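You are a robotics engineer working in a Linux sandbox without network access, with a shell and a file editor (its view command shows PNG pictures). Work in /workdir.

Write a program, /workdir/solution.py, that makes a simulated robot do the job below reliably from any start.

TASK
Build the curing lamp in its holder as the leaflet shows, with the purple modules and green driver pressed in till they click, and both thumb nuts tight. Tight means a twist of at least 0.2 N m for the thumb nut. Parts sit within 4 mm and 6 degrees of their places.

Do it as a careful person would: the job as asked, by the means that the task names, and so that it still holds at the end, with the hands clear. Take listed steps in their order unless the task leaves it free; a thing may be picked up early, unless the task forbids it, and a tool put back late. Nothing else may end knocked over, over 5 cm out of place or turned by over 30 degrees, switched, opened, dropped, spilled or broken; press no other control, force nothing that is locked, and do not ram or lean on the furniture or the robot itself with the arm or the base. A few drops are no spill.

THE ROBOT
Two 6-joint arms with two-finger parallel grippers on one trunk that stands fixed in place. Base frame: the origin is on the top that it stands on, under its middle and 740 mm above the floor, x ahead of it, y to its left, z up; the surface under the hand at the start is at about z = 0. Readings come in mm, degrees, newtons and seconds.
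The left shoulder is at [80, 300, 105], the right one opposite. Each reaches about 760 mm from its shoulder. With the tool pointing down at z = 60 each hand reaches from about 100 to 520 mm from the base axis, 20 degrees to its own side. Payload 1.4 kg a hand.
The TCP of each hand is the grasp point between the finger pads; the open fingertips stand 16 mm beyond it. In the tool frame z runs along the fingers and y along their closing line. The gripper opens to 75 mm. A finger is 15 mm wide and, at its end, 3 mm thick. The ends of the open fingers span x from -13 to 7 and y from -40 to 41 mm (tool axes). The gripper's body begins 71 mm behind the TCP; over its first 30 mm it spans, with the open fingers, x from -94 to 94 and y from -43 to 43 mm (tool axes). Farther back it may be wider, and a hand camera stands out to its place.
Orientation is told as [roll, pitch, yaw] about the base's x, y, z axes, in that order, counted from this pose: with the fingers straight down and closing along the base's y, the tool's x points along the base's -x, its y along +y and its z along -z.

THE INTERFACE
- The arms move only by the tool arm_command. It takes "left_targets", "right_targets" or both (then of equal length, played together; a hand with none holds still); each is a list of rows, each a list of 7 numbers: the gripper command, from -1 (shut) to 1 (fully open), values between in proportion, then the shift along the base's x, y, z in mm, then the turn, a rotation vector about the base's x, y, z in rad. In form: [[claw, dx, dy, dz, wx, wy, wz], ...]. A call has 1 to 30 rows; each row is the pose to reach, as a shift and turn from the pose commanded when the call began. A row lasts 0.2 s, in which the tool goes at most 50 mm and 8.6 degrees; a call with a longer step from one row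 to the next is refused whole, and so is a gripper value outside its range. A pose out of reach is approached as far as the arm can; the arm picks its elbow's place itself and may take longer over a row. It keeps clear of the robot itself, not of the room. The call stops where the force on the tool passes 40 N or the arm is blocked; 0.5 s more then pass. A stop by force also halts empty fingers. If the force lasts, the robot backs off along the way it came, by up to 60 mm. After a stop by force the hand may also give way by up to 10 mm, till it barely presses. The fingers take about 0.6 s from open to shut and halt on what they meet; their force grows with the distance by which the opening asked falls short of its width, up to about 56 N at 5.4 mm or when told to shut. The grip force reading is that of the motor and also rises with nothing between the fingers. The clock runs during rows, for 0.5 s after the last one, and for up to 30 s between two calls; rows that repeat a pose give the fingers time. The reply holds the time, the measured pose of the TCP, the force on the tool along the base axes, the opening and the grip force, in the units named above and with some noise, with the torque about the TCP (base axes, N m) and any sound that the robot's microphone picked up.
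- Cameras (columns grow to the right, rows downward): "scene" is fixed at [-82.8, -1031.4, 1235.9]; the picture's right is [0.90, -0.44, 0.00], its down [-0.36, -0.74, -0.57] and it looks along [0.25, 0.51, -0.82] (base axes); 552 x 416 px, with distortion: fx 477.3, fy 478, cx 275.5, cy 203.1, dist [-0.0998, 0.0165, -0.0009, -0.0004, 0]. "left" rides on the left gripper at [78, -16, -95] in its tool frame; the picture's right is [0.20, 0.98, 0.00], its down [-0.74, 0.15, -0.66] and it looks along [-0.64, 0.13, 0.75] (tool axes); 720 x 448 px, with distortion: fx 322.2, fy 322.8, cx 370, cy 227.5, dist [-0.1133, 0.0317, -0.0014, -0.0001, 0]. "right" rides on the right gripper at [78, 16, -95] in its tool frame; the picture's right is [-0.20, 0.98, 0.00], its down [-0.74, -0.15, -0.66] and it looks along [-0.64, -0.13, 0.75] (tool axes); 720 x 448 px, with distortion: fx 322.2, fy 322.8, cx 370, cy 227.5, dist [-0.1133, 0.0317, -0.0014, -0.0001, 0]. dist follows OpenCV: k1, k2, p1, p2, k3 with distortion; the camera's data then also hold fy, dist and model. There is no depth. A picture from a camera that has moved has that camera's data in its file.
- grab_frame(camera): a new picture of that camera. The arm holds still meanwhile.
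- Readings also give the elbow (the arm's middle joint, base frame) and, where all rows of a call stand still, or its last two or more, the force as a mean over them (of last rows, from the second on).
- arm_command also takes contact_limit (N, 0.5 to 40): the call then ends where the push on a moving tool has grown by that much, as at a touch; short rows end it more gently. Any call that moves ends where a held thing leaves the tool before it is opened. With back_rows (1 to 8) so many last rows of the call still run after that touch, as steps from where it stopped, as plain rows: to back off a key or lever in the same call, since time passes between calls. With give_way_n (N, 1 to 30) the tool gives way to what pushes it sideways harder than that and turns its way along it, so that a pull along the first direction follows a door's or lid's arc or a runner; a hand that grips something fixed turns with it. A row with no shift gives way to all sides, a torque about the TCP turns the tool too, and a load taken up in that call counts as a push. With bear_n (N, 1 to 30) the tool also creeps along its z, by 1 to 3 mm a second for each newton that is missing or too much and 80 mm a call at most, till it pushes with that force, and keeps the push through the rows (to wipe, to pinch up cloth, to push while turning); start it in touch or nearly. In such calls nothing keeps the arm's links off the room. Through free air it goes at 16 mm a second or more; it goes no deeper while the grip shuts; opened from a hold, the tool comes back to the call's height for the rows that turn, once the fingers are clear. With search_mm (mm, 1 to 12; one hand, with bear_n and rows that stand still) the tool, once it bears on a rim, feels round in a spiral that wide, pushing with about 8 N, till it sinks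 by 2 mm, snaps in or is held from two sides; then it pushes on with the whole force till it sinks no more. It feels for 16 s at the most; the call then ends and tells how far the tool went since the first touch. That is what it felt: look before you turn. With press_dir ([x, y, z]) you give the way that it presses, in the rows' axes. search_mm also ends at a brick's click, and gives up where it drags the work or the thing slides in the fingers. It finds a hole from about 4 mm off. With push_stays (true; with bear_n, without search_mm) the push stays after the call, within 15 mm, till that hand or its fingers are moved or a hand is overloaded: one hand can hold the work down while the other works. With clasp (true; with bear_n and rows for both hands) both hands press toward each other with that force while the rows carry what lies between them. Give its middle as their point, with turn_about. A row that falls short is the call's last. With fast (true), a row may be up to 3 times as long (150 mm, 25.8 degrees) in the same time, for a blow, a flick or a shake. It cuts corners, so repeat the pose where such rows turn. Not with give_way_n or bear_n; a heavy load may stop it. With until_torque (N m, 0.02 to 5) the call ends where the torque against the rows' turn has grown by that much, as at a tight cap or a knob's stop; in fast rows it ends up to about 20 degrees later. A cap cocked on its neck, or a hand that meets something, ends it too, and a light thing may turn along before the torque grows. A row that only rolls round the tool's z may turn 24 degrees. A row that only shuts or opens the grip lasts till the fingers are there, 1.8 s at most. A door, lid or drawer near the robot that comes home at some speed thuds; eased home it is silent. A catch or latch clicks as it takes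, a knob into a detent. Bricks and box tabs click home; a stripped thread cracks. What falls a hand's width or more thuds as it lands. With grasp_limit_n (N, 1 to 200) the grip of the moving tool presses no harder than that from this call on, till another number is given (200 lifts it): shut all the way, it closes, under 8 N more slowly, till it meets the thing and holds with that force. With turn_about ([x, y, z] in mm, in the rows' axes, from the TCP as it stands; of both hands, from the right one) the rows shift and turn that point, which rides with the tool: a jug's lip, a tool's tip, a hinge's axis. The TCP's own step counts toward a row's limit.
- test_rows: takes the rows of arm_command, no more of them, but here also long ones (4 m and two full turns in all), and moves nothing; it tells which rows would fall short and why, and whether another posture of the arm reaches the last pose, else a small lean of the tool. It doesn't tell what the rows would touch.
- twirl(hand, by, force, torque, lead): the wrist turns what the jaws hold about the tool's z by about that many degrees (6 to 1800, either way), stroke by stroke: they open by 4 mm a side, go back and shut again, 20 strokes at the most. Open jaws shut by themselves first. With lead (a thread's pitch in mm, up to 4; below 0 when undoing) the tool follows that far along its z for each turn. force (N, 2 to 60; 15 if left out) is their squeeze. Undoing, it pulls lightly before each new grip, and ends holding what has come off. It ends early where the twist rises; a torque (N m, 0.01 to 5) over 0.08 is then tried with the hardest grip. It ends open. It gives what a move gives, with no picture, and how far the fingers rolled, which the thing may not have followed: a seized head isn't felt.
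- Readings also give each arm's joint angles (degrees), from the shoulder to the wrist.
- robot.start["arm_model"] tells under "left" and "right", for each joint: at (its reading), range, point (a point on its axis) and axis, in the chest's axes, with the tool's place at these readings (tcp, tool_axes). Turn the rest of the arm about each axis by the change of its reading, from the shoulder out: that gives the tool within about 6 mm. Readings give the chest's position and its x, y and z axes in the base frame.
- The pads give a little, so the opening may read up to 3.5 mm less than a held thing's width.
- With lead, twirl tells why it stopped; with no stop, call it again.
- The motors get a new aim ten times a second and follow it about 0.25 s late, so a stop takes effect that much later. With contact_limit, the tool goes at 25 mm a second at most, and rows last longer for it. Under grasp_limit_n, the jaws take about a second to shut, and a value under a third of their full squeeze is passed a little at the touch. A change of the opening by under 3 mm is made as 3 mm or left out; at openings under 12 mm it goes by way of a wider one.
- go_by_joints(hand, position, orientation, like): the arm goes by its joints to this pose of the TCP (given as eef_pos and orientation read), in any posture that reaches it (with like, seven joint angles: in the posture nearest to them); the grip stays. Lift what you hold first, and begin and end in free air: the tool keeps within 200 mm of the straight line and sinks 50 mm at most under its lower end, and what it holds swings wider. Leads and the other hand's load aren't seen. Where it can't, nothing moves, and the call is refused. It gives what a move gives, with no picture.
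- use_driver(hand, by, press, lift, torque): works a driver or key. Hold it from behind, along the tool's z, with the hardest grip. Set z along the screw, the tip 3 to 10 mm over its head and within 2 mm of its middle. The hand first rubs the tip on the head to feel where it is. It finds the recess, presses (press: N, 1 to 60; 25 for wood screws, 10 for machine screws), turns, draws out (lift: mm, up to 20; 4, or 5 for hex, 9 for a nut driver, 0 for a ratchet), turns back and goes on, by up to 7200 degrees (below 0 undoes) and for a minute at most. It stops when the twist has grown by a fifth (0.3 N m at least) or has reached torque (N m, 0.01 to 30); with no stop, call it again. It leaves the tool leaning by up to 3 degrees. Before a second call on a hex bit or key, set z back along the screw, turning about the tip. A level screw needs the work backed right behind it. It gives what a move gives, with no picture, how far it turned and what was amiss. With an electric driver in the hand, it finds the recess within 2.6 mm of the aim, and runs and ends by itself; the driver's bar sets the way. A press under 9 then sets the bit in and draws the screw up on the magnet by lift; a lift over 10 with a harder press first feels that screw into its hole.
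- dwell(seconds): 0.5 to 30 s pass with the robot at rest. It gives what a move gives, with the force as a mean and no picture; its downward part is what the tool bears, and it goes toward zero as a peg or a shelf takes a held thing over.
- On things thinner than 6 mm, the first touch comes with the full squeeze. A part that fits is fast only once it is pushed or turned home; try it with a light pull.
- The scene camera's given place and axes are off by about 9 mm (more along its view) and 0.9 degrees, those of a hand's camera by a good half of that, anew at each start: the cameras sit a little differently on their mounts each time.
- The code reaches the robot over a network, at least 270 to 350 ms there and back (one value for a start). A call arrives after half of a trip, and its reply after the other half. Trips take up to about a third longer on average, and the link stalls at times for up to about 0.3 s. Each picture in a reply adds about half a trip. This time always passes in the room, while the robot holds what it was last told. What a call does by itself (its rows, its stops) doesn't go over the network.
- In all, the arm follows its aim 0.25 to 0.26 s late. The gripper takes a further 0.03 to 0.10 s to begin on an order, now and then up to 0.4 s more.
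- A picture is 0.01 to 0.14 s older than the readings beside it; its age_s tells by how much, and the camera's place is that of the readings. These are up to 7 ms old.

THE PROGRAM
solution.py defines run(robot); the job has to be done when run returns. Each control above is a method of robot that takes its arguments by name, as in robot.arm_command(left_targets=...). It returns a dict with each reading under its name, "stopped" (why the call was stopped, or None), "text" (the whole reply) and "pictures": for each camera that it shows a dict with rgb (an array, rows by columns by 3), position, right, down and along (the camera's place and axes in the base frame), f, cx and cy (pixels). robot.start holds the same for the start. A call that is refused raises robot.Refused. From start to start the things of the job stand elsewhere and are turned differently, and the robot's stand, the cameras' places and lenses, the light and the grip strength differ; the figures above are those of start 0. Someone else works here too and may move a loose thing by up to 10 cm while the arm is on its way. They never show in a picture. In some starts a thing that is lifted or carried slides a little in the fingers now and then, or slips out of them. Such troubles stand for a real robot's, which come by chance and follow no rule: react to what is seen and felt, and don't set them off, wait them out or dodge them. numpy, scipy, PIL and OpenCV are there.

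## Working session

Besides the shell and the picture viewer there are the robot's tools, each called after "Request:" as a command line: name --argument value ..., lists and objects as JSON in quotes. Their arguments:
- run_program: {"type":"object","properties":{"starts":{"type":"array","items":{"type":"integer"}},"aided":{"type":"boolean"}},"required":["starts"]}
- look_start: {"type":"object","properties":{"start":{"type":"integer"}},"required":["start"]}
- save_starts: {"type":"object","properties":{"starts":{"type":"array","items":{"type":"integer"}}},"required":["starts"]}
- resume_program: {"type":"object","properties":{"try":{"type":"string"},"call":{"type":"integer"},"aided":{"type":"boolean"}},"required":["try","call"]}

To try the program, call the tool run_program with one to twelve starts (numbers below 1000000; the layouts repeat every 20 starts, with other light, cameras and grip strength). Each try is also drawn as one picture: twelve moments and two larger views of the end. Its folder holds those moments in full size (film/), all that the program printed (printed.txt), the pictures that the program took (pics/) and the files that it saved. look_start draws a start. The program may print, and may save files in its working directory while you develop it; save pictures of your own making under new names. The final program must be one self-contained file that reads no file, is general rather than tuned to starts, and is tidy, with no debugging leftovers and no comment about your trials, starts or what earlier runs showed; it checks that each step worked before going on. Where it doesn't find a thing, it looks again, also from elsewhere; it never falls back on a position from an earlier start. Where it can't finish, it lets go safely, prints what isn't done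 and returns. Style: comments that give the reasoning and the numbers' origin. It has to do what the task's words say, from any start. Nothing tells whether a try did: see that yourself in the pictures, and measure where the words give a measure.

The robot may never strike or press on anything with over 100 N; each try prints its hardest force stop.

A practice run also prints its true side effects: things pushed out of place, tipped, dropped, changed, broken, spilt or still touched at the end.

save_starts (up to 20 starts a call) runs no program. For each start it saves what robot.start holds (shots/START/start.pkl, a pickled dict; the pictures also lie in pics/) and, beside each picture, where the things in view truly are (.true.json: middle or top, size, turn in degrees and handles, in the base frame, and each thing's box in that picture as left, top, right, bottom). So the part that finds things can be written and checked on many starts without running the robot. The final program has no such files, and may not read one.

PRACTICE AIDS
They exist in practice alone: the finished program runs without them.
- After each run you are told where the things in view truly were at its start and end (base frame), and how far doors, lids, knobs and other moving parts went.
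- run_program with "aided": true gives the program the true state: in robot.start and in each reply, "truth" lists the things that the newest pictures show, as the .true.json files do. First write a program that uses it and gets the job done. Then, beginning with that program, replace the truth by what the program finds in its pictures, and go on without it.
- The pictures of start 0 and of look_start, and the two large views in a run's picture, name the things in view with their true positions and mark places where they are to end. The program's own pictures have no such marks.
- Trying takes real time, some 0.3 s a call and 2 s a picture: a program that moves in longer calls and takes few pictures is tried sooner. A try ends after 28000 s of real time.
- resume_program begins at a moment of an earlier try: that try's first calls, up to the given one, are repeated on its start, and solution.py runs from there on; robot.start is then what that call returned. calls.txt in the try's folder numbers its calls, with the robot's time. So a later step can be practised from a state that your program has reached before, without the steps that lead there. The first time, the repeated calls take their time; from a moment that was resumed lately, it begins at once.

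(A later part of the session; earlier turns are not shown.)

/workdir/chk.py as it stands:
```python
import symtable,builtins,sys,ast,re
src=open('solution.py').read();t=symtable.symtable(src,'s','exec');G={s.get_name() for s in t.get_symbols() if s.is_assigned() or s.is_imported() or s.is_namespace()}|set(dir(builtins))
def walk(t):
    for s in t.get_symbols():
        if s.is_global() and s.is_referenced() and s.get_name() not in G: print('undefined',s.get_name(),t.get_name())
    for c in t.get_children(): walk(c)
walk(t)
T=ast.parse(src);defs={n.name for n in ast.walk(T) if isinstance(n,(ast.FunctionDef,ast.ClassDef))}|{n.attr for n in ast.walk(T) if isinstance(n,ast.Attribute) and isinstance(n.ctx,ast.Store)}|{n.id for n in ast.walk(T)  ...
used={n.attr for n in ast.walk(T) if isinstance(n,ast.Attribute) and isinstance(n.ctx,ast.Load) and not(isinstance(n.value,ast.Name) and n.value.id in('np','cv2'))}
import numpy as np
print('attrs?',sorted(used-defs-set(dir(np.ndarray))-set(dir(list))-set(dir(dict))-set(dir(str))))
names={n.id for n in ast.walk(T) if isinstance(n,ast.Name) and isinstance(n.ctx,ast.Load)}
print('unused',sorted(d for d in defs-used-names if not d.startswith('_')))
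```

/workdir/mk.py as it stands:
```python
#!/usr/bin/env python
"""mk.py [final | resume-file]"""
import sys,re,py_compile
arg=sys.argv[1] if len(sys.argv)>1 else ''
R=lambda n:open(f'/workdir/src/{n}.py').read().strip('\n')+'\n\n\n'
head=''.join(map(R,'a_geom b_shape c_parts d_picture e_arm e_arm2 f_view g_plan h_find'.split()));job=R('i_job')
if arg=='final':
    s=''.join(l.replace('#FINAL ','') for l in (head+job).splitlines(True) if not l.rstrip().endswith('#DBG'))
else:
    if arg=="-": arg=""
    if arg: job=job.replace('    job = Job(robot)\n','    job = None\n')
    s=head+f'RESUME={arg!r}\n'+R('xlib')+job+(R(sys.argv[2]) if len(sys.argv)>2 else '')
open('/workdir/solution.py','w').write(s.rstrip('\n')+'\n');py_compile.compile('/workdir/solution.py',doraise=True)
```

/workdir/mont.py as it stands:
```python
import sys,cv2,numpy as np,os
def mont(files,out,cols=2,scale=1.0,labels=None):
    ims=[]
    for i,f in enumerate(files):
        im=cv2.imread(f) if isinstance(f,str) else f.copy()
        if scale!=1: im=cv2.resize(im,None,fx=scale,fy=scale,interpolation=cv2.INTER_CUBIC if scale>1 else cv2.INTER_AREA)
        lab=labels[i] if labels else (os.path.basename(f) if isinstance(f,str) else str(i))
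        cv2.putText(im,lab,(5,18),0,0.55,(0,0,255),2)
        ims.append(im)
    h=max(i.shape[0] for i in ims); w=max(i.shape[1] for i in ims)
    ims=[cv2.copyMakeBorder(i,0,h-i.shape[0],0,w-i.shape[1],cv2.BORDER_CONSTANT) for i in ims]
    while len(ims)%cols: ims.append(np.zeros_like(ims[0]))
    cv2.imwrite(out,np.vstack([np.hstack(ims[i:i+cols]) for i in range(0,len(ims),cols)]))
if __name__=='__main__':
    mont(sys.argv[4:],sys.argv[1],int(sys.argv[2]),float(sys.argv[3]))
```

```bash
cd /workdir; for s in 402 409; do echo $s; sed -n '365,500p' runs/049_start$s/calls.txt | awk 'BEGIN{p=0}{printf "%s:%.1f%s ", $1,$2-p,($4=="grab_frame"?"P":($4=="go_by_joints"?"G":"")); p=$2}'; echo; done; for f in runs/0[2-4]*/say.txt; do awk -v f=$f '/^== /{k=$2"_"$3;n=0} /^in hand/{s=$0; gsub(/[][]/," ",s); split(s,a," "); if(!n && (a[7]>4||a[7]<-4||a[5]>4||a[5]<-4||a[9]>5||a[9]<-5)){print f,k,$0;n=1}}' $f; done | cut -c1-150 | head -50; grep -n "class Relief" -A22 src/*.py | cut -d- -f3- | head -40
```

```text
402
365:926.5 366:3.8 367:1.3 368:3.4 369:1.9 370:2.1 371:1.0G 372:1.4 373:1.7 374:1.4 375:1.2 376:1.3 377:1.3 378:1.2 379:1.2 380:1.3 381:1.2 382:1.2 383:1.2 384:2.4 385:1.2 386:5.8 387:0.3P 388:2.5 389:2.9 390:0.3P 391:2.7 392:1.7 393:0.4P 394:3.0 395:1.3 396:5.7 397:0.3P 398:3.5 399:0.3P 400:3.5 401:2.8 402:2.9 403:2.8 404:2.8 405:2.4 406:1.2 407:1.2 408:1.3 409:3.6 410:1.6 411:1.3 412:1.0 413:1.2 414:1.3 415:4.7 416:6.0 417:0.4P 418:2.1 419:2.2 420:1.9 421:3.4 422:1.1G 423:1.4 424:2.9 425:1.5 426:1.2 427:1.2 428:1.3 429:1.2 430:1.3 431:1.2 432:1.2 433:1.2 434:1.2 435:1.3 436:1.5 437:2.6 438:1.6 439:4.3 440:1.4 441:3.4 442:1.7 443:4.2 444:1.4 445:3.5 446:1.7 447:3.8 448:1.3 449:3.5 450:1.7 451:3.9 452:1.2 453:3.4 454:1.7 455:3.8 456:1.5 457:3.5 458:1.6 459:4.4 460:1.4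 461:3.4 462:1.9 463:2.8 464:1.0G 465:1.3 466:2.2 467:1.5 468:1.2 469:1.3 470:1.2 471:1.5 472:1.6 473:1.2 474:1.5 475:5.9 476:1.4 
409
365:1059.5 366:1.7 367:0.4P 368:3.1 369:1.9 370:4.7 371:0.4P 372:3.5 373:0.4P 374:3.4 375:3.0 376:2.4 377:1.4 378:1.3 379:1.2 380:3.8 381:1.6 382:1.4 383:1.1 384:1.3 385:1.3 386:5.4 387:0.4P 388:2.1 389:2.4 390:1.9 391:4.3 392:1.5 393:3.5 394:1.7 395:3.9 396:1.5 397:3.5 398:1.8 399:4.0 400:1.5 401:3.7 402:1.7 403:3.9 404:1.5 405:3.6 406:1.7 407:3.9 408:1.6 409:3.5 410:1.7 411:4.3 412:1.5 413:3.6 414:1.9 415:4.2 416:1.1G 417:1.5 418:3.5 419:1.5 420:1.3 421:1.3 422:1.3 423:1.3 424:1.2 425:1.5 426:1.9 427:1.3 428:6.3 429:0.4P 430:2.2 431:3.2 432:0.4P 433:2.5 434:1.8 435:0.4P 436:3.3 437:1.8 438:6.7 439:0.4P 440:3.5 441:0.4P 442:3.3 443:2.3 444:1.4 445:1.3 446:1.3 447:3.5 448:1.7 449:1.2 450:1.1 451:1.3 452:1.5 453:4.8 454:0.3P 455:2.2 456:2.3 457:1.9 458:4.7 459:1.6 460:3.5 461:1.9 462:4.1 463:1.5 464:3.5 465:1.8 466:3.9 467:1.5 468:3.5 469:1.7 470:3.9 471:1.5 472:3.5 473:2.1 474:3.5 475:1.3 476:3.5 477:2.0 478:3.9 479:1.5 480:3.5 481:1.8 482:4.0 483:1.5 484:3.7 485:1.7 486:1.8 487:1.1G 488:1.5 489:1.8 490:1.5 491:1.3 492:1.3 493:1.3 494:1.3 495:1.4 496:1.7 497:1.3 498:4.7 499:1.5 500:1.3 
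runs/020_start20/say.txt thumb_nut in hand 0.68 27 [-3.1 -0.   4.3  0.   0.2 -0. ] tip 11.0
runs/020_start29/say.txt rod_lens in hand 0.92 80 [14.5  0.2 -0.1  0.1  0.7  0.1] tip 3.5
runs/020_start29/say.txt thumb_nut in hand 0.42 16 [-1.6 -0.2 -8.7 -0.1 -0.  -0. ] tip 0.6
runs/020_start38/say.txt hood_right in hand 0.95 225 [ 1.9  0.1  6.6  0.3 -1.4 -0.2] tip 15.7
runs/024_start40/say.txt hood_right in hand 0.68 178 [-10.9   0.    2.3   0.1  -0.6   0.7] tip 9.6
runs/024_start43/say.txt housing_right in hand 0.89 195 [-0.7 -0.  -0.5 -0.   5.2  0.1] tip 14.5
runs/024_start44/say.txt reflector_left in hand 0.96 114 [ 1.3 -0.1  6.  -0.1 -3.6 -0. ] tip 19.4
runs/024_start52/say.txt rod_lens in hand 0.72 76 [-6.8 -0.   2.   0.1  1.8  0.5] tip 6.7
runs/024_start53/say.txt thumb_nut in hand 0.75 30 [-0.2  0.   5.8  0.  -0.7  0. ] tip 12.4
runs/024_start58/say.txt rod_lens in hand 0.76 80 [-8.   0.2  3.2  0.   1.1 -0.2] tip 7.1
runs/028_start45/say.txt rod_lens in hand 0.69 71 [-8.3  0.2  3.1  0.1  2.6  0.1] tip 5.6
runs/028_start49/say.txt housing_right in hand 0.91 191 [-0.  -0.1  7.   0.  -1.4 -0.2] tip 22.0
runs/028_start49/say.txt rod_lens in hand 0.88 92 [-6.  -0.7  1.7 -0.2  2.6  0.4] tip 7.0
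runs/028_start50/say.txt hood_right in hand 0.95 233 [ 2.3  0.   6.2  0.1 -1.7 -0. ] tip 14.1
runs/028_start54/say.txt reflector_right in hand 0.95 115 [ 2.3 -0.  -4.3  0.1 -0.6 -0. ] tip 9.6
runs/028_start59/say.txt hood_right in hand 0.95 233 [ 1.   0.1  4.3 -0.  -2.1  0. ] tip 12.0
runs/028_start60/say.txt rod_lens in hand 0.64 67 [-16.3   0.1   1.3   0.   -0.7   0. ] tip 3.8
runs/029_start65/say.txt rod_lens in hand 0.72 76 [-6.9  0.2  2.4  0.1  2.2  0. ] tip 5.7
runs/029_start68/say.txt thumb_nut in hand 0.74 29 [-0.4  0.1  4.2  0.  -0.8 -0. ] tip 12.0
runs/029_start74/say.txt driver_right in hand 1.0 192 [ 1.5 -0.1  4.4 -0.3 -3.9 -0. ] tip 20.4
runs/029_start74/say.txt hood_right in hand 0.88 205 [ 2.1 -0.   4.3  0.1 -2.2  0. ] tip 10.2
runs/030_start80/say.txt housing_right in hand 0.89 175 [ 0.7  0.2  4.6  0.2 -1.7  0.1] tip 20.7
runs/030_start84/say.txt rod_lens in hand 0.76 79 [-6.1  0.1  2.7 -0.   2.  -0.1] tip 7.2
runs/030_start85/say.txt rod_lens in hand 0.8 85 [-7.4  0.1  3.   0.   2.2 -0.1] tip 6.3
runs/030_start86/say.txt hood_right in hand 0.89 208 [ 1.5  0.1  7.1 -0.  -3.2  0.1] tip 14.7
runs/030_start90/say.txt hood_right in hand 0.98 225 [ 1.3  0.1  6.  -0.1 -2.2  0.2] tip 14.9
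runs/032_start80/say.txt hood_right in hand 0.97 234 [ 2.6  0.2  6.9 -0.1 -2.2  0.1] tip 16.5
runs/032_start80/say.txt rod_lens in hand 0.82 75 [-7.8 -0.4  0.8 -0.   3.   0.6] tip 5.9
runs/032_start82/say.txt rod_lens in hand 0.83 84 [-1.7 -0.1  4.5 -0.   1.7  0. ] tip 8.8
runs/032_start82/say.txt rod_lens in hand 0.81 82 [-3.3 -0.1  4.5 -0.   1.6 -0.2] tip 8.8
runs/032_start87/say.txt rod_lens in hand 0.75 70 [-0.9  0.1 -2.4  0.1  5.1  0.4] tip 2.5
runs/032_start89/say.txt housing_right in hand 0.9 198 [-0.4 -0.2  6.8  0.  -1.   0.1] tip 21.7
runs/032_start89/say.txt rod_lens in hand 0.92 88 [ 0.6  0.2 -1.7  0.1 10.4  0.2] tip 5.3
runs/034_start89/say.txt 8.4_[[ in hand 0.94 231 [ 0.4 -0.   6.4 -0.1 -1.3 -0. ] tip 14.7
runs/036_start93/say.txt housing_right in hand 0.92 212 [ 1.6 -0.   6.8  0.1 -0.1 -0. ] tip 23.1
runs/036_start95/say.txt housing_right in hand 0.84 167 [-0.4  0.   4.7  0.1 -0.5  0.2] tip 18.5
runs/036_start95/say.txt hood_right in hand 0.87 215 [ 2.2 -0.   6.   0.1 -2.   0.1] tip 15.4
runs/036_start96/say.txt driver_right in hand 0.99 179 [ 8.8  0.1 -0.4  0.1  0.3 -0. ] tip 15.6
runs/036_start98/say.txt rod_lens in hand 0.7 73 [-7.5  0.2  3.8  0.   1.9 -0.1] tip 6.9
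runs/036_start99/say.txt housing_right in hand 0.86 190 [ 0.   0.1  4.4  0.1 -1.2 -0.2] tip 19.3
runs/036_start99/say.txt thumb_nut in hand 0.82 32 [-1.6  0.1  4.2  0.1 -0.5  0. ] tip 11.5
runs/038_start93/say.txt rod_lens in hand 0.99 89 [-0.9 -0.1  5.2 -0.   0.2  0. ] tip 10.8
runs/039_start95/say.txt housing_right in hand 0.55 109 [-0.6 -0.   4.9 -0.  -0.6 -0. ] tip 19.2
runs/039_start95/say.txt hood_right in hand 0.89 217 [ 2.4  0.   5.8  0.2 -2.3  0.1] tip 14.5
runs/043_start210/say.txt housing_right in hand 0.95 196 [ 0.3  0.3  4.6  0.4 -1.   0.2] tip 20.5
runs/043_start211/say.txt driver_right in hand 0.97 170 [-0.9  0.   9.3  0.3 -2.  -0.1] tip 25.8
runs/043_start211/say.txt rod_lens in hand 0.95 97 [-4.6 -0.1  2.5 -0.   0.4  0.2] tip 7.0
runs/043_start219/say.txt housing_right in hand 0.9 217 [ 1.  -0.1  7.   0.  -1.6  0.1] tip 23.4
runs/043_start219/say.txt hood_right in hand 0.98 227 [ 1.7  0.   4.7 -0.1 -2.3 -0.1] tip 11.5
runs/047_start308/say.txt rod_lens in hand 0.94 80 [ 8.5 -0.  -0.5  0.   5.5  0.6] tip 5.7
src/e_arm.py:8:class Relief:
    """The height at which a hand may pass each place: over a level, and over the points of taller things."""

    CELL, MARGIN = 5.0, 16.0  # mm; the arm sags and trails by up to 10

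    def __init__(self, level, points=np.zeros((0, 3))):
        heights = np.full((400, 400), float(level))
        np.maximum.at(heights, self.cells(points), points[:, 2])
        self.heights = cv2.dilate(heights, np.ones((11, 11))) + self.MARGIN

    def cells(self, points):
        return tuple(np.clip(points[:, :2] / self.CELL + 200, 0, 399).astype(int).T)

    def lack(self, points):
        """How far the points have to rise."""
        return (self.heights[self.cells(points)] - points[:, 2]).max()


HIGH = Relief(STUD_TOP + 12)  # clears the whole lamp, wherever it stands


class Linkage:
    """An arm's kinematics in closed form: a swivel, three parallel joints and two that cross."""
```

```bash
cd /workdir; ./mk.py final; python chk.py; awk 'length>120' solution.py; diff final_c.py solution.py; md5sum solution.py; cp solution.py final_d.py
```

```text
attrs? ['Refused', 'as_euler', 'as_matrix', 'as_rotvec', 'equations', 'from_euler', 'from_matrix', 'grab_frame', 'inv', 'matrix_rank', 'neighbors', 'norm', 'simplices']
unused ['run']
1340,1347c1340,1343
<     tool, covers = inverse(view.arm.mount()), view.hand_covers()[:1]
<     shifts, tries = lattice((9, 0, 9), (1, 1, 1)) @ tool[:3, :3].T, []
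<     for swing in range(-12, 13, 4):
<         swung = tool @ frame(8 * Z, turn(Y * swing * DEG)) @ frame(-8 * Z) @ part.taken
<         contrast, pose = view.picture.slide(part.shape, swung, covers, shifts, 2)
<         moved = np.linalg.norm(pose[:3, 3] - swung[:3, 3])
<         tries.append((contrast - 0.01 * moved - 0.01 * abs(swing), pose))
<     across = np.abs(part.taken[1, :3])
---
>     def merit(fit):  # the sides of a long part fit anywhere along it, so its ends get more say
>         return (fit.share + evidence(fit, view.picture, 2)) / 2 if part.kind.long else fit.share
> 
>     tool, covers, across = inverse(view.arm.mount()), view.hand_covers()[:1], np.abs(part.taken[1, :3])
1349,1353c1345,1358
<     kept = Fit(view.picture, part.shape, tool @ part.taken, spread / 2.5, covers, 4)
<     slid = refine(view.picture, part.kind, max(tries, key=lambda tried: tried[0])[1], spread, covers, 8)
<     # The sides of a long part fit anywhere along it, so its ends get more say.
<     merits = [(fit.share + evidence(fit, view.picture, 2)) / 2 if part.kind.long else fit.share for fit in (kept, slid)]
<     return slid if merits[1] > merits[0] + 0.06 else kept
---
>     best = Fit(view.picture, part.shape, tool @ part.taken, spread / 2.5, covers, 4)
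>     for depth in np.arange(0, part.kind.size[2] - part.kind.tip + 4, 12):  # it may hang on by its very top
>         shifts, tries = (lattice((9, 0, 9), (1, 1, 1)) + depth * Z) @ tool[:3, :3].T, []
>         for swing in range(-12, 13, 4):
>             swung = tool @ frame(8 * Z, turn(Y * swing * DEG)) @ frame(-8 * Z) @ part.taken
>             contrast, pose = view.picture.slide(part.shape, swung, covers, shifts, 2)
>             moved = np.linalg.norm(pose[:3, 3] - swung[:3, 3])
>             tries.append((contrast - 0.01 * moved - 0.01 * abs(swing), pose))
>         slid = refine(view.picture, part.kind, max(tries, key=lambda tried: tried[0])[1], spread, covers, 8)
>         if merit(slid) > merit(best) + (0.15 if depth else 0.06):
>             best = slid
>         if merit(best) > 0.8:
>             break
>     return best
1426a1432
>         self.snaps = arm.link.snaps  # heard before this part's turn
1496a1503,1505
>     def clicked(self):
>         return self.arm.link.snaps > self.snaps
> 
1499c1508
<         snaps, posture, push = self.arm.link.snaps, self.arm.joints, 3
---
>         posture, push = self.arm.joints, 3
1504c1513
<             if self.arm.link.snaps > snaps or self.arm.astray:
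---
>             if self.clicked() or self.arm.astray:
1552c1561
<         snaps, down = self.arm.link.snaps, self.lower()
---
>         down = self.lower()
1557,1560c1566,1568
<         if not self.arm.holds() or self.arm.astray:
<             return False
<         self.click()
<         return self.arm.link.snaps > snaps or self.fast()
---
>         if self.arm.holds() and not self.arm.astray:
>             self.click()
>         return self.clicked()  # a pull wouldn't tell a part that is latched from one that is wedged
0b7fe77d9422613153f10fe6f0be66b5  solution.py
```

Request:
run_program --starts '[509,510,511,512,513,514,515,516,517,518,519,508]'

```text
start 509: the program ran to its end; ended at 1057 s after 428 calls; force stops 0; side effects: none; picture: runs/052_start509/film.png
truly, at the start (base frame, mm): reflector middle [252.0, 121.0, 18.0], turned -103.0 degrees; reflector middle [235.0, 53.0, 18.0], turned -103.0 degrees; reflector middle [219.0, -16.0, 18.0], turned -103.0 degrees; lamp housing middle [308.0, 36.0, 32.0], turned -103.0 degrees; rod lens middle [280.0, -674.0, 22.0], turned 32.0 degrees; light module middle [186.0, 136.0, 11.0], turned -103.0 degrees; light module middle [170.0, 68.0, 11.0], turned -103.0 degrees; light module middle [154.0, 0.0, 11.0], turned -103.0 degrees; thumb nut middle [223.0, -715.0, 12.0], turned -58.0 degrees; thumb nut middle [260.0, -775.0, 12.0], turned -58.0 degrees; driver block middle [185.0, -645.0, 22.0], turned -58.0 degrees; finned lamp base middle [310.0, -300.0, 60.0], turned -90.0 degrees; leaflet middle [550.0, -192.0, 133.0], turned -90.0 degrees; kitting tray middle [243.0, 51.0, 7.0], turned -103.0 degrees; kitting tray middle [284.0, -672.0, 7.0], turned -58.0 degrees;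 lens cradle middle [280.0, -674.0, 12.0], turned -58.0 degrees
truly, at the end (base frame, mm): reflector middle [312.0, -274.0, 65.0], turned -179.0 degrees; reflector middle [311.0, -314.0, 65.0], turned 167.0 degrees; reflector middle [311.0, -234.0, 65.0], turned -164.0 degrees; lamp housing middle [312.0, -274.0, 74.0], turned -90.0 degrees; rod lens middle [312.0, -274.0, 92.0], turned 0.0 degrees; glare hood middle [312.0, -275.0, 96.0], turned 90.0 degrees; light module middle [311.0, -234.0, 53.0], turned -164.0 degrees; light module middle [311.0, -314.0, 53.0], turned -163.0 degrees; light module middle [311.0, -274.0, 53.0], turned -133.0 degrees; thumb nut middle [311.0, -352.0, 116.0], turned 28.0 degrees; thumb nut middle [311.0, -196.0, 116.0], turned 57.0 degrees; driver block middle [310.0, -399.0, 64.0], turned 90.0 degrees; lens cradle middle [280.0, -674.0, 12.0], turned -58.0 degrees; kitting tray middle [284.0, -672.0, 7.0], turned -58.0 degrees; finned lamp base middle [311.0, -299.0, 60.0], turned -90.0 degrees
Done: 4 clicks heard, nuts tightened to 0.36 0.56 N m

start 510: the program ran to its end; ended at 1131 s after 461 calls; force stops 0; side effects: none; picture: runs/052_start510/film.png
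truly, at the start (base frame, mm): reflector middle [238.0, 72.0, 18.0], turned -81.0 degrees; reflector middle [248.0, 3.0, 18.0], turned -81.0 degrees; reflector middle [259.0, -66.0, 18.0], turned -81.0 degrees; lamp housing middle [321.0, 14.0, 32.0], turned -81.0 degrees; rod lens middle [308.0, -663.0, 22.0], turned 14.0 degrees; glare hood middle [377.0, -646.0, 16.0], turned -76.0 degrees; light module middle [171.0, 62.0, 11.0], turned -81.0 degrees; light module middle [182.0, -7.0, 11.0], turned -81.0 degrees; light module middle [192.0, -76.0, 11.0], turned -81.0 degrees; thumb nut middle [241.0, -684.0, 12.0], turned -76.0 degrees; thumb nut middle [257.0, -752.0, 12.0], turned -76.0 degrees; driver block middle [227.0, -605.0, 22.0], turned -76.0 degrees; finned lamp base middle [310.0, -300.0, 60.0], turned -90.0 degrees; leaflet middle [586.0, -238.0, 133.0], turned -93.0 degrees; kitting tray middle [256.0, 4.0, 7.0], turned -81.0 degrees; kitting tray middle [312.0, -661.0, 7.0], turned -76.0 degrees
truly, at the end (base frame, mm): reflector middle [311.0, -234.0, 65.0], turned -174.0 degrees; reflector middle [310.0, -314.0, 65.0], turned -129.0 degrees; reflector middle [311.0, -274.0, 65.0], turned -158.0 degrees; lamp housing middle [312.0, -275.0, 74.0], turned -90.0 degrees; rod lens middle [311.0, -276.0, 92.0], turned 0.0 degrees; glare hood middle [311.0, -275.0, 95.0], turned 90.0 degrees; light module middle [311.0, -314.0, 53.0], turned -144.0 degrees; light module middle [311.0, -274.0, 53.0], turned -113.0 degrees; light module middle [311.0, -234.0, 53.0], turned -97.0 degrees; thumb nut middle [311.0, -352.0, 115.0], turned -128.0 degrees; thumb nut middle [311.0, -196.0, 115.0], turned -169.0 degrees; driver block middle [310.0,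 -399.0, 64.0], turned 90.0 degrees; lens cradle middle [308.0, -663.0, 12.0], turned -76.0 degrees; kitting tray middle [312.0, -661.0, 7.0], turned -76.0 degrees; finned lamp base middle [311.0, -299.0, 60.0], turned -90.0 degrees
Done: 4 clicks heard, nuts tightened to 0.42 0.42 N m

start 511: the program ran to its end; ended at 1105 s after 459 calls; force stops 0; side effects: none; picture: runs/052_start511/film.png
truly, at the start (base frame, mm): reflector middle [242.0, 71.0, 18.0], turned -65.0 degrees; reflector middle [272.0, 8.0, 18.0], turned -65.0 degrees; reflector middle [302.0, -55.0, 18.0], turned -65.0 degrees; lamp housing middle [339.0, 39.0, 32.0], turned -65.0 degrees; rod lens middle [368.0, -641.0, 22.0], turned 1.0 degrees; glare hood middle [439.0, -640.0, 16.0], turned -89.0 degrees; light module middle [181.0, 42.0, 11.0], turned -65.0 degrees; light module middle [211.0, -21.0, 11.0], turned -65.0 degrees; light module middle [241.0, -84.0, 11.0], turned -65.0 degrees; thumb nut middle [298.0, -648.0, 12.0], turned -89.0 degrees; thumb nut middle [300.0, -718.0, 12.0], turned -89.0 degrees; driver block middle [302.0, -567.0, 22.0], turned -89.0 degrees; finned lamp base middle [310.0, -300.0, 60.0], turned -90.0 degrees; leaflet middle [646.0, -242.0, 133.0], turned -93.0 degrees; kitting tray middle [279.0, 11.0, 7.0], turned -65.0 degrees; lens cradle middle [368.0, -641.0, 12.0], turned -89.0 degrees
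truly, at the end (base frame, mm): reflector middle [311.0, -274.0, 65.0], turned -156.0 degrees; reflector middle [311.0, -314.0, 65.0], turned -126.0 degrees; reflector middle [310.0, -234.0, 65.0], turned -141.0 degrees; lamp housing middle [312.0, -274.0, 74.0], turned -90.0 degrees; rod lens middle [312.0, -275.0, 92.0], turned 180.0 degrees; glare hood middle [312.0, -275.0, 95.0], turned 90.0 degrees; light module middle [311.0, -274.0, 53.0], turned -71.0 degrees; light module middle [311.0, -234.0, 53.0], turned -96.0 degrees; thumb nut middle [311.0, -352.0, 115.0], turned -135.0 degrees; thumb nut middle [311.0, -196.0, 115.0], turned 168.0 degrees; driver block middle [311.0, -399.0, 64.0], turned -90.0 degrees; lens cradle middle [368.0, -641.0, 12.0], turned -89.0 degrees; finned lamp base middle [311.0, -299.0, 60.0], turned -90.0 degrees; kitting tray middle [373.0, -641.0, 7.0], turned -89.0 degrees
Done: 4 clicks heard, nuts tightened to 0.4 0.39 N m

start 512: the program ran to its end; ended at 1195 s after 468 calls; force stops 0; side effects: none; picture: runs/052_start512/film.png
truly, at the start (base frame, mm): reflector middle [323.0, 307.0, 18.0], turned -114.0 degrees; reflector middle [294.0, 243.0, 18.0], turned -114.0 degrees; reflector middle [266.0, 179.0, 18.0], turned -114.0 degrees; lamp housing middle [362.0, 213.0, 32.0], turned -114.0 degrees; rod lens middle [365.0, -449.0, 22.0], turned -2.0 degrees; glare hood middle [436.0, -452.0, 16.0], turned -92.0 degrees; light module middle [261.0, 334.0, 11.0], turned -114.0 degrees; light module middle [233.0, 270.0, 11.0], turned -114.0 degrees; light module middle [205.0, 205.0, 11.0], turned -114.0 degrees; thumb nut middle [295.0, -451.0, 12.0], turned -92.0 degrees; thumb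 nut middle [292.0, -521.0, 12.0], turned -92.0 degrees; driver block middle [303.0, -371.0, 22.0], turned -92.0 degrees; kitting tray middle [302.0, 240.0, 7.0], turned -114.0 degrees; lens cradle middle [365.0, -449.0, 12.0], turned -92.0 degrees; kitting tray middle [370.0, -449.0, 7.0], turned -92.0 degrees; finned lamp base middle [310.0, -100.0, 60.0], turned -90.0 degrees
truly, at the end (base frame, mm): lamp housing middle [311.0, -75.0, 74.0], turned 90.0 degrees; rod lens middle [311.0, -74.0, 92.0], turned 180.0 degrees; glare hood middle [312.0, -75.0, 96.0], turned 90.0 degrees; thumb nut middle [311.0, 4.0, 116.0], turned -19.0 degrees; thumb nut middle [311.0, -152.0, 116.0], turned -9.0 degrees; driver block middle [311.0, -199.0, 64.0], turned -90.0 degrees; lens cradle middle [365.0, -449.0, 12.0], turned -93.0 degrees; kitting tray middle [370.0, -449.0, 7.0], turned -92.0 degrees; kitting tray middle [302.0, 240.0, 7.0], turned -114.0 degrees
Done: 4 clicks heard, nuts tightened to 0.38 0.36 N m

start 513: the program ran to its end; ended at 1148 s after 469 calls; force stops 0; side effects: none; picture: runs/052_start513/film.png
truly, at the start (base frame, mm): reflector middle [306.0, 169.0, 18.0], turned -101.0 degrees; reflector middle [294.0, 100.0, 18.0], turned -101.0 degrees; reflector middle [281.0, 31.0, 18.0], turned -101.0 degrees; lamp housing middle [366.0, 86.0, 32.0], turned -101.0 degrees; rod lens middle [192.0, -613.0, 22.0], turned -18.0 degrees; glare hood middle [259.0, -635.0, 16.0], turned -108.0 degrees; light module middle [241.0, 181.0, 11.0], turned -101.0 degrees; light module middle [228.0, 112.0, 11.0], turned -101.0 degrees; light module middle [215.0, 43.0, 11.0], turned -101.0 degrees; thumb nut middle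 [123.0, -597.0, 12.0], turned -108.0 degrees; thumb nut middle [102.0, -663.0, 12.0], turned -108.0 degrees; driver block middle [153.0, -522.0, 22.0], turned -108.0 degrees; finned lamp base middle [260.0, -250.0, 60.0], turned -90.0 degrees; leaflet middle [591.0, -268.0, 133.0], turned -85.0 degrees; kitting tray middle [301.0, 98.0, 7.0], turned -101.0 degrees; lens cradle middle [192.0, -613.0, 12.0], turned -108.0 degrees
truly, at the end (base frame, mm): reflector middle [261.0, -185.0, 65.0], turned -70.0 degrees; reflector middle [260.0, -225.0, 65.0], turned -161.0 degrees; reflector middle [261.0, -264.0, 65.0], turned -161.0 degrees; lamp housing middle [260.0, -226.0, 74.0], turned -90.0 degrees; rod lens middle [260.0, -224.0, 92.0], turned 0.0 degrees; glare hood middle [261.0, -226.0, 96.0], turned 90.0 degrees; light module middle [260.0, -185.0, 53.0], turned -153.0 degrees; light module middle [260.0, -225.0, 53.0], turned -131.0 degrees; light module middle [260.0, -265.0, 53.0], turned -131.0 degrees; thumb nut middle [260.0, -147.0, 116.0], turned 37.0 degrees; thumb nut middle [260.0, -303.0, 116.0], turned 5.0 degrees; driver block middle [260.0, -350.0, 64.0], turned 90.0 degrees; lens cradle middle [191.0, -613.0, 12.0], turned -108.0 degrees; kitting tray middle [196.0, -615.0, 7.0], turned -108.0 degrees; finned lamp base middle [260.0, -250.0, 60.0], turned -90.0 degrees
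Done: 4 clicks heard, nuts tightened to 0.4 0.42 N m

start 514: the program ran to its end; ended at 1047 s after 429 calls; force stops 0; side effects: none; picture: runs/052_start514/film.png
truly, at the start (base frame, mm): reflector middle [220.0, 76.0, 18.0], turned -65.0 degrees; reflector middle [250.0, 12.0, 18.0], turned -65.0 degrees; reflector middle [279.0, -51.0, 18.0], turned -65.0 degrees; lamp housing middle [317.0, 43.0, 32.0], turned -65.0 degrees; rod lens middle [332.0, -631.0, 22.0], turned 4.0 degrees; glare hood middle [403.0, -626.0, 16.0], turned -86.0 degrees; light module middle [160.0, 48.0, 11.0], turned -65.0 degrees; light module middle [189.0, -16.0, 11.0], turned -65.0 degrees; light module middle [218.0, -79.0, 11.0], turned -65.0 degrees; thumb nut middle [263.0, -641.0, 12.0], turned -86.0 degrees; thumb nut middle [267.0, -710.0, 12.0], turned -86.0 degrees; driver block middle [263.0, -560.0, 22.0], turned -86.0 degrees; finned lamp base middle [310.0, -300.0, 60.0], turned -90.0 degrees; leaflet middle [596.0, -251.0, 133.0], turned -87.0 degrees; kitting tray middle [257.0, 16.0, 7.0], turned -65.0 degrees; lens cradle middle [332.0, -631.0, 12.0], turned -86.0 degrees
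truly, at the end (base frame, mm): reflector middle [311.0, -313.0, 65.0], turned -109.0 degrees; reflector middle [312.0, -233.0, 65.0], turned -141.0 degrees; lamp housing middle [312.0, -275.0, 74.0], turned -90.0 degrees; rod lens middle [312.0, -276.0, 92.0], turned 0.0 degrees; glare hood middle [312.0, -275.0, 95.0], turned 90.0 degrees; light module middle [311.0, -274.0, 53.0], turned -96.0 degrees; light module middle [311.0, -314.0, 53.0], turned -110.0 degrees; thumb nut middle [311.0, -352.0, 115.0], turned -133.0 degrees; thumb nut middle [311.0, -196.0, 115.0], turned -120.0 degrees; driver block middle [311.0, -399.0, 64.0], turned -90.0 degrees; lens cradle middle [332.0, -631.0, 12.0], turned -86.0 degrees; kitting tray middle [337.0, -631.0, 7.0], turned -86.0 degrees; finned lamp base middle [311.0, -299.0, 60.0], turned -90.0 degrees
Done: 4 clicks heard, nuts tightened to 0.41 0.49 N m

start 515: the program ran to its end; ended at 1198 s after 476 calls; force stops 0; side effects: none; picture: runs/052_start515/film.png
truly, at the start (base frame, mm): reflector middle [236.0, 122.0, 18.0], turned -104.0 degrees; reflector middle [219.0, 54.0, 18.0], turned -104.0 degrees; reflector middle [202.0, -13.0, 18.0], turned -104.0 degrees; lamp housing middle [291.0, 37.0, 32.0], turned -104.0 degrees; rod lens middle [313.0, -638.0, 22.0], turned -7.0 degrees; glare hood middle [383.0, -647.0, 16.0], turned -97.0 degrees; light module middle [171.0, 139.0, 11.0], turned -104.0 degrees; light module middle [154.0, 71.0, 11.0], turned -104.0 degrees; light module middle [137.0, 3.0, 11.0], turned -104.0 degrees; thumb nut middle [243.0, -635.0, 12.0], turned -97.0 degrees; thumb nut middle [234.0, -704.0, 12.0], turned -97.0 degrees; driver block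 middle [258.0, -556.0, 22.0], turned -97.0 degrees; finned lamp base middle [310.0, -300.0, 60.0], turned -90.0 degrees; leaflet middle [601.0, -212.0, 133.0], turned -98.0 degrees; kitting tray middle [227.0, 53.0, 7.0], turned -104.0 degrees; lens cradle middle [313.0, -638.0, 12.0], turned -97.0 degrees
truly, at the end (base frame, mm): reflector middle [312.0, -234.0, 65.0], turned 167.0 degrees; reflector middle [311.0, -314.0, 65.0], turned 166.0 degrees; reflector middle [312.0, -275.0, 65.0], turned -166.0 degrees; lamp housing middle [311.0, -275.0, 74.0], turned -90.0 degrees; rod lens middle [311.0, -276.0, 92.0], turned 180.0 degrees; glare hood middle [312.0, -275.0, 96.0], turned 90.0 degrees; light module middle [311.0, -234.0, 53.0], turned -177.0 degrees; light module middle [311.0, -314.0, 53.0], turned -178.0 degrees; light module middle [311.0, -274.0, 53.0], turned -148.0 degrees; thumb nut middle [311.0, -352.0, 116.0], turned -46.0 degrees; thumb nut middle [311.0, -196.0, 116.0], turned 3.0 degrees; driver block middle [310.0, -399.0, 64.0], turned -90.0 degrees; lens cradle middle [313.0, -638.0, 12.0], turned -97.0 degrees; kitting tray middle [318.0, -639.0, 7.0], turned -97.0 degrees; finned lamp base middle [311.0, -299.0, 60.0], turned -90.0 degrees
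Done: 4 clicks heard, nuts tightened to 0.39 0.47 N m

start 516: the program ran to its end; ended at 1073 s after 453 calls; force stops 0; side effects: none; picture: runs/052_start516/film.png
truly, at the start (base frame, mm): reflector middle [293.0, 119.0, 18.0], turned -113.0 degrees; reflector middle [265.0, 54.0, 18.0], turned -113.0 degrees; reflector middle [238.0, -10.0, 18.0], turned -113.0 degrees; lamp housing middle [333.0, 25.0, 32.0], turned -113.0 degrees; rod lens middle [333.0, -662.0, 22.0], turned -7.0 degrees; glare hood middle [403.0, -671.0, 16.0], turned -97.0 degrees; light module middle [231.0, 145.0, 11.0], turned -113.0 degrees; light module middle [203.0, 81.0, 11.0], turned -113.0 degrees; light module middle [176.0, 16.0, 11.0], turned -113.0 degrees; thumb nut middle [262.0, -659.0, 12.0], turned -97.0 degrees; thumb nut middle [254.0, -728.0, 12.0], turned -97.0 degrees; driver block middle [277.0, -580.0, 22.0], turned -97.0 degrees; finned lamp base middle [310.0, -300.0, 60.0], turned -90.0 degrees; leaflet middle [586.0, -245.0, 133.0], turned -81.0 degrees; kitting tray middle [272.0, 51.0, 7.0], turned -113.0 degrees; lens cradle middle [333.0, -662.0, 12.0], turned -97.0 degrees
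truly, at the end (base frame, mm): reflector middle [312.0, -234.0, 65.0], turned 151.0 degrees; reflector middle [312.0, -314.0, 65.0], turned -160.0 degrees; reflector middle [312.0, -274.0, 65.0], turned -178.0 degrees; lamp housing middle [312.0, -275.0, 74.0], turned -90.0 degrees; rod lens middle [311.0, -276.0, 92.0], turned 0.0 degrees; glare hood middle [311.0, -275.0, 95.0], turned 90.0 degrees; light module middle [311.0, -234.0, 53.0], turned 171.0 degrees; light module middle [311.0, -314.0, 53.0], turned -174.0 degrees; light module middle [311.0, -274.0, 53.0], turned -144.0 degrees; thumb nut middle [311.0, -352.0, 115.0], turned -143.0 degrees; thumb nut middle [311.0, -196.0, 115.0], turned -99.0 degrees; driver block middle [311.0, -399.0, 64.0], turned -90.0 degrees; lens cradle middle [333.0, -662.0, 12.0], turned -97.0 degrees; kitting tray middle [338.0, -663.0, 7.0], turned -97.0 degrees; finned lamp base middle [311.0, -299.0, 60.0], turned -90.0 degrees
Done: 4 clicks heard, nuts tightened to 0.42 0.37 N m

start 517: the program ran to its end; ended at 1065 s after 444 calls; force stops 0; side effects: none; picture: runs/052_start517/film.png
truly, at the start (base frame, mm): reflector middle [269.0, 137.0, 18.0], turned -88.0 degrees; reflector middle [271.0, 67.0, 18.0], turned -88.0 degrees; reflector middle [274.0, -3.0, 18.0], turned -88.0 degrees; lamp housing middle [345.0, 69.0, 32.0], turned -88.0 degrees; rod lens middle [314.0, -663.0, 22.0], turned -5.0 degrees; glare hood middle [385.0, -669.0, 16.0], turned -95.0 degrees; light module middle [202.0, 134.0, 11.0], turned -88.0 degrees; light module middle [204.0, 64.0, 11.0], turned -88.0 degrees; light module middle [207.0, -5.0, 11.0], turned -88.0 degrees; thumb nut middle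 [244.0, -662.0, 12.0], turned -95.0 degrees; thumb nut middle [238.0, -731.0, 12.0], turned -95.0 degrees; driver block middle [256.0, -582.0, 22.0], turned -95.0 degrees; finned lamp base middle [310.0, -300.0, 60.0], turned -90.0 degrees; leaflet middle [575.0, -274.0, 133.0], turned -103.0 degrees; kitting tray middle [279.0, 67.0, 7.0], turned -88.0 degrees; lens cradle middle [314.0, -663.0, 12.0], turned -95.0 degrees
truly, at the end (base frame, mm): reflector middle [312.0, -234.0, 65.0], turned -178.0 degrees; reflector middle [312.0, -314.0, 65.0], turned -134.0 degrees; reflector middle [312.0, -274.0, 65.0], turned -164.0 degrees; lamp housing middle [312.0, -275.0, 74.0], turned -90.0 degrees; rod lens middle [312.0, -275.0, 92.0], turned 0.0 degrees; glare hood middle [312.0, -275.0, 95.0], turned 90.0 degrees; light module middle [311.0, -234.0, 53.0], turned -148.0 degrees; light module middle [311.0, -314.0, 53.0], turned -133.0 degrees; light module middle [311.0, -274.0, 53.0], turned -104.0 degrees; thumb nut middle [311.0, -352.0, 115.0], turned -141.0 degrees; thumb nut middle [311.0, -196.0, 115.0], turned -97.0 degrees; driver block middle [311.0, -399.0, 64.0], turned -91.0 degrees; lens cradle middle [314.0, -663.0, 12.0], turned -95.0 degrees; kitting tray middle [319.0, -663.0, 7.0], turned -95.0 degrees; finned lamp base middle [311.0, -299.0, 60.0], turned -90.0 degrees
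Done: 4 clicks heard, nuts tightened to 0.43 0.51 N m

start 518: the program ran to its end; ended at 1053 s after 456 calls; force stops 0; side effects: none; picture: runs/052_start518/film.png
truly, at the start (base frame, mm): reflector middle [300.0, 447.0, 18.0], turned -100.0 degrees; reflector middle [288.0, 378.0, 18.0], turned -100.0 degrees; reflector middle [276.0, 309.0, 18.0], turned -100.0 degrees; lamp housing middle [361.0, 366.0, 32.0], turned -100.0 degrees; rod lens middle [318.0, -268.0, 22.0], turned 11.0 degrees; glare hood middle [387.0, -255.0, 16.0], turned -79.0 degrees; light module middle [234.0, 458.0, 11.0], turned -100.0 degrees; light module middle [222.0, 389.0, 11.0], turned -100.0 degrees; light module middle [210.0, 320.0, 11.0], turned -100.0 degrees; thumb nut middle [250.0, -286.0, 12.0], turned -79.0 degrees; thumb nut middle [263.0, -355.0, 12.0], turned -79.0 degrees; lens cradle middle [318.0, -268.0, 12.0], turned -79.0 degrees; kitting tray middle [323.0, -267.0, 7.0], turned -79.0 degrees; kitting tray middle [296.0, 377.0, 7.0], turned -100.0 degrees; finned lamp base middle [310.0, 50.0, 60.0], turned -90.0 degrees; leaflet middle [631.0, 59.0, 133.0], turned -92.0 degrees
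truly, at the end (base frame, mm): lamp housing middle [311.0, 74.0, 74.0], turned 90.0 degrees; rod lens middle [310.0, 76.0, 92.0], turned 0.0 degrees; glare hood middle [309.0, 75.0, 95.0], turned -90.0 degrees; thumb nut middle [310.0, 153.0, 115.0], turned 165.0 degrees; thumb nut middle [310.0, -3.0, 115.0], turned -150.0 degrees; driver block middle [310.0, -50.0, 64.0], turned -90.0 degrees; kitting tray middle [296.0, 377.0, 7.0], turned -100.0 degrees; lens cradle middle [317.0, -268.0, 12.0], turned -79.0 degrees; kitting tray middle [323.0, -267.0, 7.0], turned -79.0 degrees
Done: 4 clicks heard, nuts tightened to 0.37 0.36 N m

start 519: the program ran to its end; ended at 1148 s after 468 calls; force stops 0; side effects: none; picture: runs/052_start519/film.png
truly, at the start (base frame, mm): reflector middle [270.0, 130.0, 18.0], turned -74.0 degrees; reflector middle [290.0, 63.0, 18.0], turned -74.0 degrees; reflector middle [309.0, -4.0, 18.0], turned -74.0 degrees; lamp housing middle [361.0, 84.0, 32.0], turned -74.0 degrees; rod lens middle [238.0, -635.0, 22.0], turned -30.0 degrees; glare hood middle [299.0, -671.0, 16.0], turned -120.0 degrees; light module middle [205.0, 111.0, 11.0], turned -74.0 degrees; light module middle [225.0, 44.0, 11.0], turned -74.0 degrees; light module middle [245.0, -23.0, 11.0], turned -74.0 degrees; thumb nut middle [175.0, -605.0, 12.0], turned -120.0 degrees; thumb nut middle [140.0, -666.0, 12.0], turned -120.0 degrees; driver block middle [219.0, -538.0, 22.0], turned -120.0 degrees; finned lamp base middle [310.0, -300.0, 60.0], turned -90.0 degrees; leaflet middle [604.0, -292.0, 133.0], turned -98.0 degrees; kitting tray middle [297.0, 65.0, 7.0], turned -74.0 degrees; lens cradle middle [238.0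, -635.0, 12.0], turned -120.0 degrees
truly, at the end (base frame, mm): reflector middle [312.0, -234.0, 65.0], turned -164.0 degrees; reflector middle [312.0, -314.0, 65.0], turned -118.0 degrees; reflector middle [312.0, -274.0, 65.0], turned -148.0 degrees; lamp housing middle [312.0, -274.0, 74.0], turned -90.0 degrees; rod lens middle [311.0, -276.0, 92.0], turned 0.0 degrees; glare hood middle [312.0, -275.0, 95.0], turned 90.0 degrees; light module middle [311.0, -234.0, 53.0], turned -102.0 degrees; light module middle [311.0, -314.0, 53.0], turned -118.0 degrees; light module middle [311.0, -274.0, 53.0], turned -88.0 degrees; thumb nut middle [311.0, -196.0, 116.0], turned -25.0 degrees; thumb nut middle [311.0, -352.0, 116.0], turned -35.0 degrees; driver block middle [311.0, -399.0, 64.0], turned 90.0 degrees; lens cradle middle [238.0, -635.0, 12.0], turned -120.0 degrees; kitting tray middle [242.0, -638.0, 7.0], turned -120.0 degrees; finned lamp base middle [311.0, -299.0, 60.0], turned -90.0 degrees
Done: 4 clicks heard, nuts tightened to 0.41 0.47 N m

start 508: the program ran to its end; ended at 1287 s after 517 calls; force stops 0; side effects: none; picture: runs/052_start508/film.png
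truly, at the start (base frame, mm): reflector middle [325.0, 128.0, 18.0], turned -90.0 degrees; reflector middle [325.0, 58.0, 18.0], turned -90.0 degrees; reflector middle [325.0, -12.0, 18.0], turned -90.0 degrees; lamp housing middle [399.0, 58.0, 32.0], turned -90.0 degrees; rod lens middle [248.0, -657.0, 22.0], turned 29.0 degrees; glare hood middle [311.0, -623.0, 16.0], turned -61.0 degrees; light module middle [258.0, 128.0, 11.0], turned -90.0 degrees; light module middle [258.0, 58.0, 11.0], turned -90.0 degrees; light module middle [258.0, -12.0, 11.0], turned -90.0 degrees; thumb nut middle [189.0, -695.0, 12.0], turned -61.0 degrees; thumb nut middle [223.0, -756.0, 12.0], turned -61.0 degrees; driver block middle [155.0, -622.0, 22.0], turned -61.0 degrees; finned lamp base middle [310.0, -300.0, 60.0], turned -90.0 degrees; leaflet middle [621.0, -207.0, 133.0], turned -94.0 degrees; kitting tray middle [333.0, 58.0, 7.0], turned -90.0 degrees; kitting tray middle [253.0, -655.0, 7.0], turned -61.0 degrees
truly, at the end (base frame, mm): reflector middle [311.0, -234.0, 65.0], turned 179.0 degrees; reflector middle [311.0, -314.0, 65.0], turned -121.0 degrees; lamp housing middle [311.0, -276.0, 74.0], turned -90.0 degrees; rod lens middle [311.0, -274.0, 92.0], turned 3.0 degrees; glare hood middle [311.0, -274.0, 95.0], turned 90.0 degrees; light module middle [311.0, -235.0, 53.0], turned -152.0 degrees; light module middle [310.0, -315.0, 53.0], turned -136.0 degrees; light module middle [310.0, -275.0, 53.0], turned -106.0 degrees; thumb nut middle [311.0, -197.0, 116.0], turned 124.0 degrees; thumb nut middle [310.0, -353.0, 115.0], turned -93.0 degrees; driver block middle [310.0, -400.0, 64.0], turned 89.0 degrees; lens cradle middle [248.0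, -658.0, 12.0], turned -62.0 degrees; kitting tray middle [253.0, -655.0, 7.0], turned -61.0 degrees; finned lamp base middle [310.0, -300.0, 60.0], turned -90.0 degrees
Not done, as a thumb nut does not get tight: thumb nut
```

```bash
cd /workdir; sed -n '300,520p' runs/052_start508/calls.txt | awk 'BEGIN{p=0}{printf "%s:%.1f%s ", $1,$2-p,($4=="grab_frame"?"P":($4=="go_by_joints"?"G":"")); p=$2}'; echo; grep -h -A60 "^stroke" runs/047_start308/say.txt | grep -E "^(stroke|turned|tight|started)" | cut -c1-100; python - <<'EOF'
import glob
from mont import mont
fs=sorted(glob.glob('runs/052_start508/pics/*.png'))[-6:]
mont(fs,'v/m.png',3,0.7)
EOF
```

```text
300:789.6P 301:3.4 302:2.3 303:2.4 304:2.4 305:1.1 306:1.3 307:1.4 308:0.4P 309:7.2 310:0.4P 311:2.0 312:2.9 313:0.4P 314:2.4 315:1.6 316:0.4P 317:3.2 318:1.7 319:3.2 320:1.0G 321:1.7 322:1.4 323:3.7 324:0.4P 325:2.4 326:0.5P 327:4.9 328:0.3P 329:2.6 330:2.9 331:0.5P 332:2.8 333:1.6 334:0.6P 335:3.0 336:2.9 337:3.1 338:2.9 339:2.9 340:1.3 341:1.3 342:3.4 343:0.4P 344:5.3 345:0.3P 346:1.8 347:3.2 348:0.5P 349:2.2 350:1.7 351:0.3P 352:3.2 353:2.9 354:1.3 355:5.3 356:0.3P 357:3.6 358:0.4P 359:3.4 360:2.3 361:1.3 362:1.3 363:1.3 364:3.8 365:1.6 366:1.5 367:1.1 368:1.3 369:1.3 370:5.1 371:0.4P 372:2.1 373:2.2 374:1.9 375:3.9 376:1.5 377:3.5 378:1.7 379:3.9 380:1.6 381:3.6 382:1.7 383:4.2 384:1.6 385:3.5 386:1.7 387:3.9 388:1.5 389:3.5 390:1.8 391:4.0 392:1.4 393:3.5 394:1.9 395:4.3 396:1.5 397:3.5 398:2.0 399:4.0 400:1.5 401:3.5 402:1.5 403:1.3 404:1.4 405:1.3 406:1.2 407:1.3 408:1.3 409:1.4 410:1.2 411:1.6 412:2.3 413:1.3 414:5.7 415:0.3P 416:2.2 417:2.9 418:0.4P 419:2.8 420:1.8 421:0.4P 422:3.0 423:3.0 424:2.9 425:2.9 426:2.9 427:1.3 428:1.3 429:3.3 430:0.4P 431:4.7 432:0.5P 433:2.0 434:2.9 435:0.5P 436:2.3 437:1.7 438:0.4P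 439:3.4 440:1.3 441:6.9 442:3.2 443:0.4P 444:3.4 445:0.4P 446:3.5 447:2.9 448:2.9 449:2.2 450:1.3 451:1.3 452:1.3 453:3.6 454:1.7 455:1.3 456:1.1 457:1.4 458:1.3 459:5.4 460:0.3P 461:2.0 462:2.3 463:1.8 464:3.5 465:1.5 466:3.7 467:1.6 468:3.9 469:1.5 470:3.6 471:1.8 472:3.6 473:1.5 474:3.6 475:1.9 476:3.5 477:1.5 478:3.5 479:1.7 480:5.5 481:1.6 482:3.5 483:1.7 484:4.0 485:1.4 486:3.6 487:1.7 488:3.4 489:1.3 490:3.5 491:1.9 492:3.5 493:1.5 494:3.6 495:1.7 496:3.9 497:1.5 498:3.6 499:1.7 500:3.5 501:1.4 502:3.5 503:1.8 504:3.5 505:1.4 506:3.6 507:1.6 508:3.9 509:1.5 510:3.6 511:1.7 512:3.5 513:1.5 514:3.6 515:5.0 516:2.1 517:1.3 
stroke right 0 250 call 379 t 988.3 cpu 296
turned True 250 0.1 [ 0.9 -2.1  0.1] 25.4
turned True 250 0.05 [ 2.6 -2.5  1.5] 25.2
turned True 250 0.04 [ 3.  -2.5  2.6] 24.8
turned True 250 0.04 [ 1.2 -1.2  1.6] 24.8
turned True 250 0.02 [-0.7 -0.4  0.8] 24.8
turned True 250 0.06 [ 3.2 -1.8  0.1] 24.8
turned False 135 0.02 [ 0.5 -1.1 -0.8] 24.8
tight 0.17 0.22 [-1.  -0.7 -0.5] -108.4
tight 0.2 0.25 [-1.1 -0.7 -0.2] -103.3
tight 0.24 0.29 [-2.6 -2.  -0.5] -98.6
tight 0.32 0.37 [-2.9 -1.4 -0.1] -93.8
tight 0.39 0.44 [-2.  -1.  -0.3] -89.3
started 180 0 [-2.2 -0.1 -0.3] [-0.1  0.1  0.1]
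stroke right 0 245 call 449 t 1145.8 cpu 300
turned True 245 0.05 [ 2.  -0.8  1.4] 25.5
turned True 245 0.09 [2.5 0.5 1. ] 25.4
turned True 245 0.1 [1.7 0.4 0.8] 25.4
turned True 245 0.08 [3.6 1.  2.7] 25.4
turned True 245 0.08 [ 3.  -1.5  0.3] 25.4
turned True 245 0.02 [3.4 0.6 2.5] 25.4
turned False 210 -0.03 [-0.3 -1.3  0.3] 25.4
tight 0.07 0.15 [-0.6 -1.8 -0.1] -107.4
tight 0.15 0.23 [-1.4 -1.3 -0.1] -102.8
tight 0.28 0.36 [ 0.3 -1.8  0.5] -97.6
tight 0.28 0.34 [-1.2 -3.1  0.2] -93.1
tight 0.38 0.46 [-2.1 -2.3 -0.7] -88.8
```

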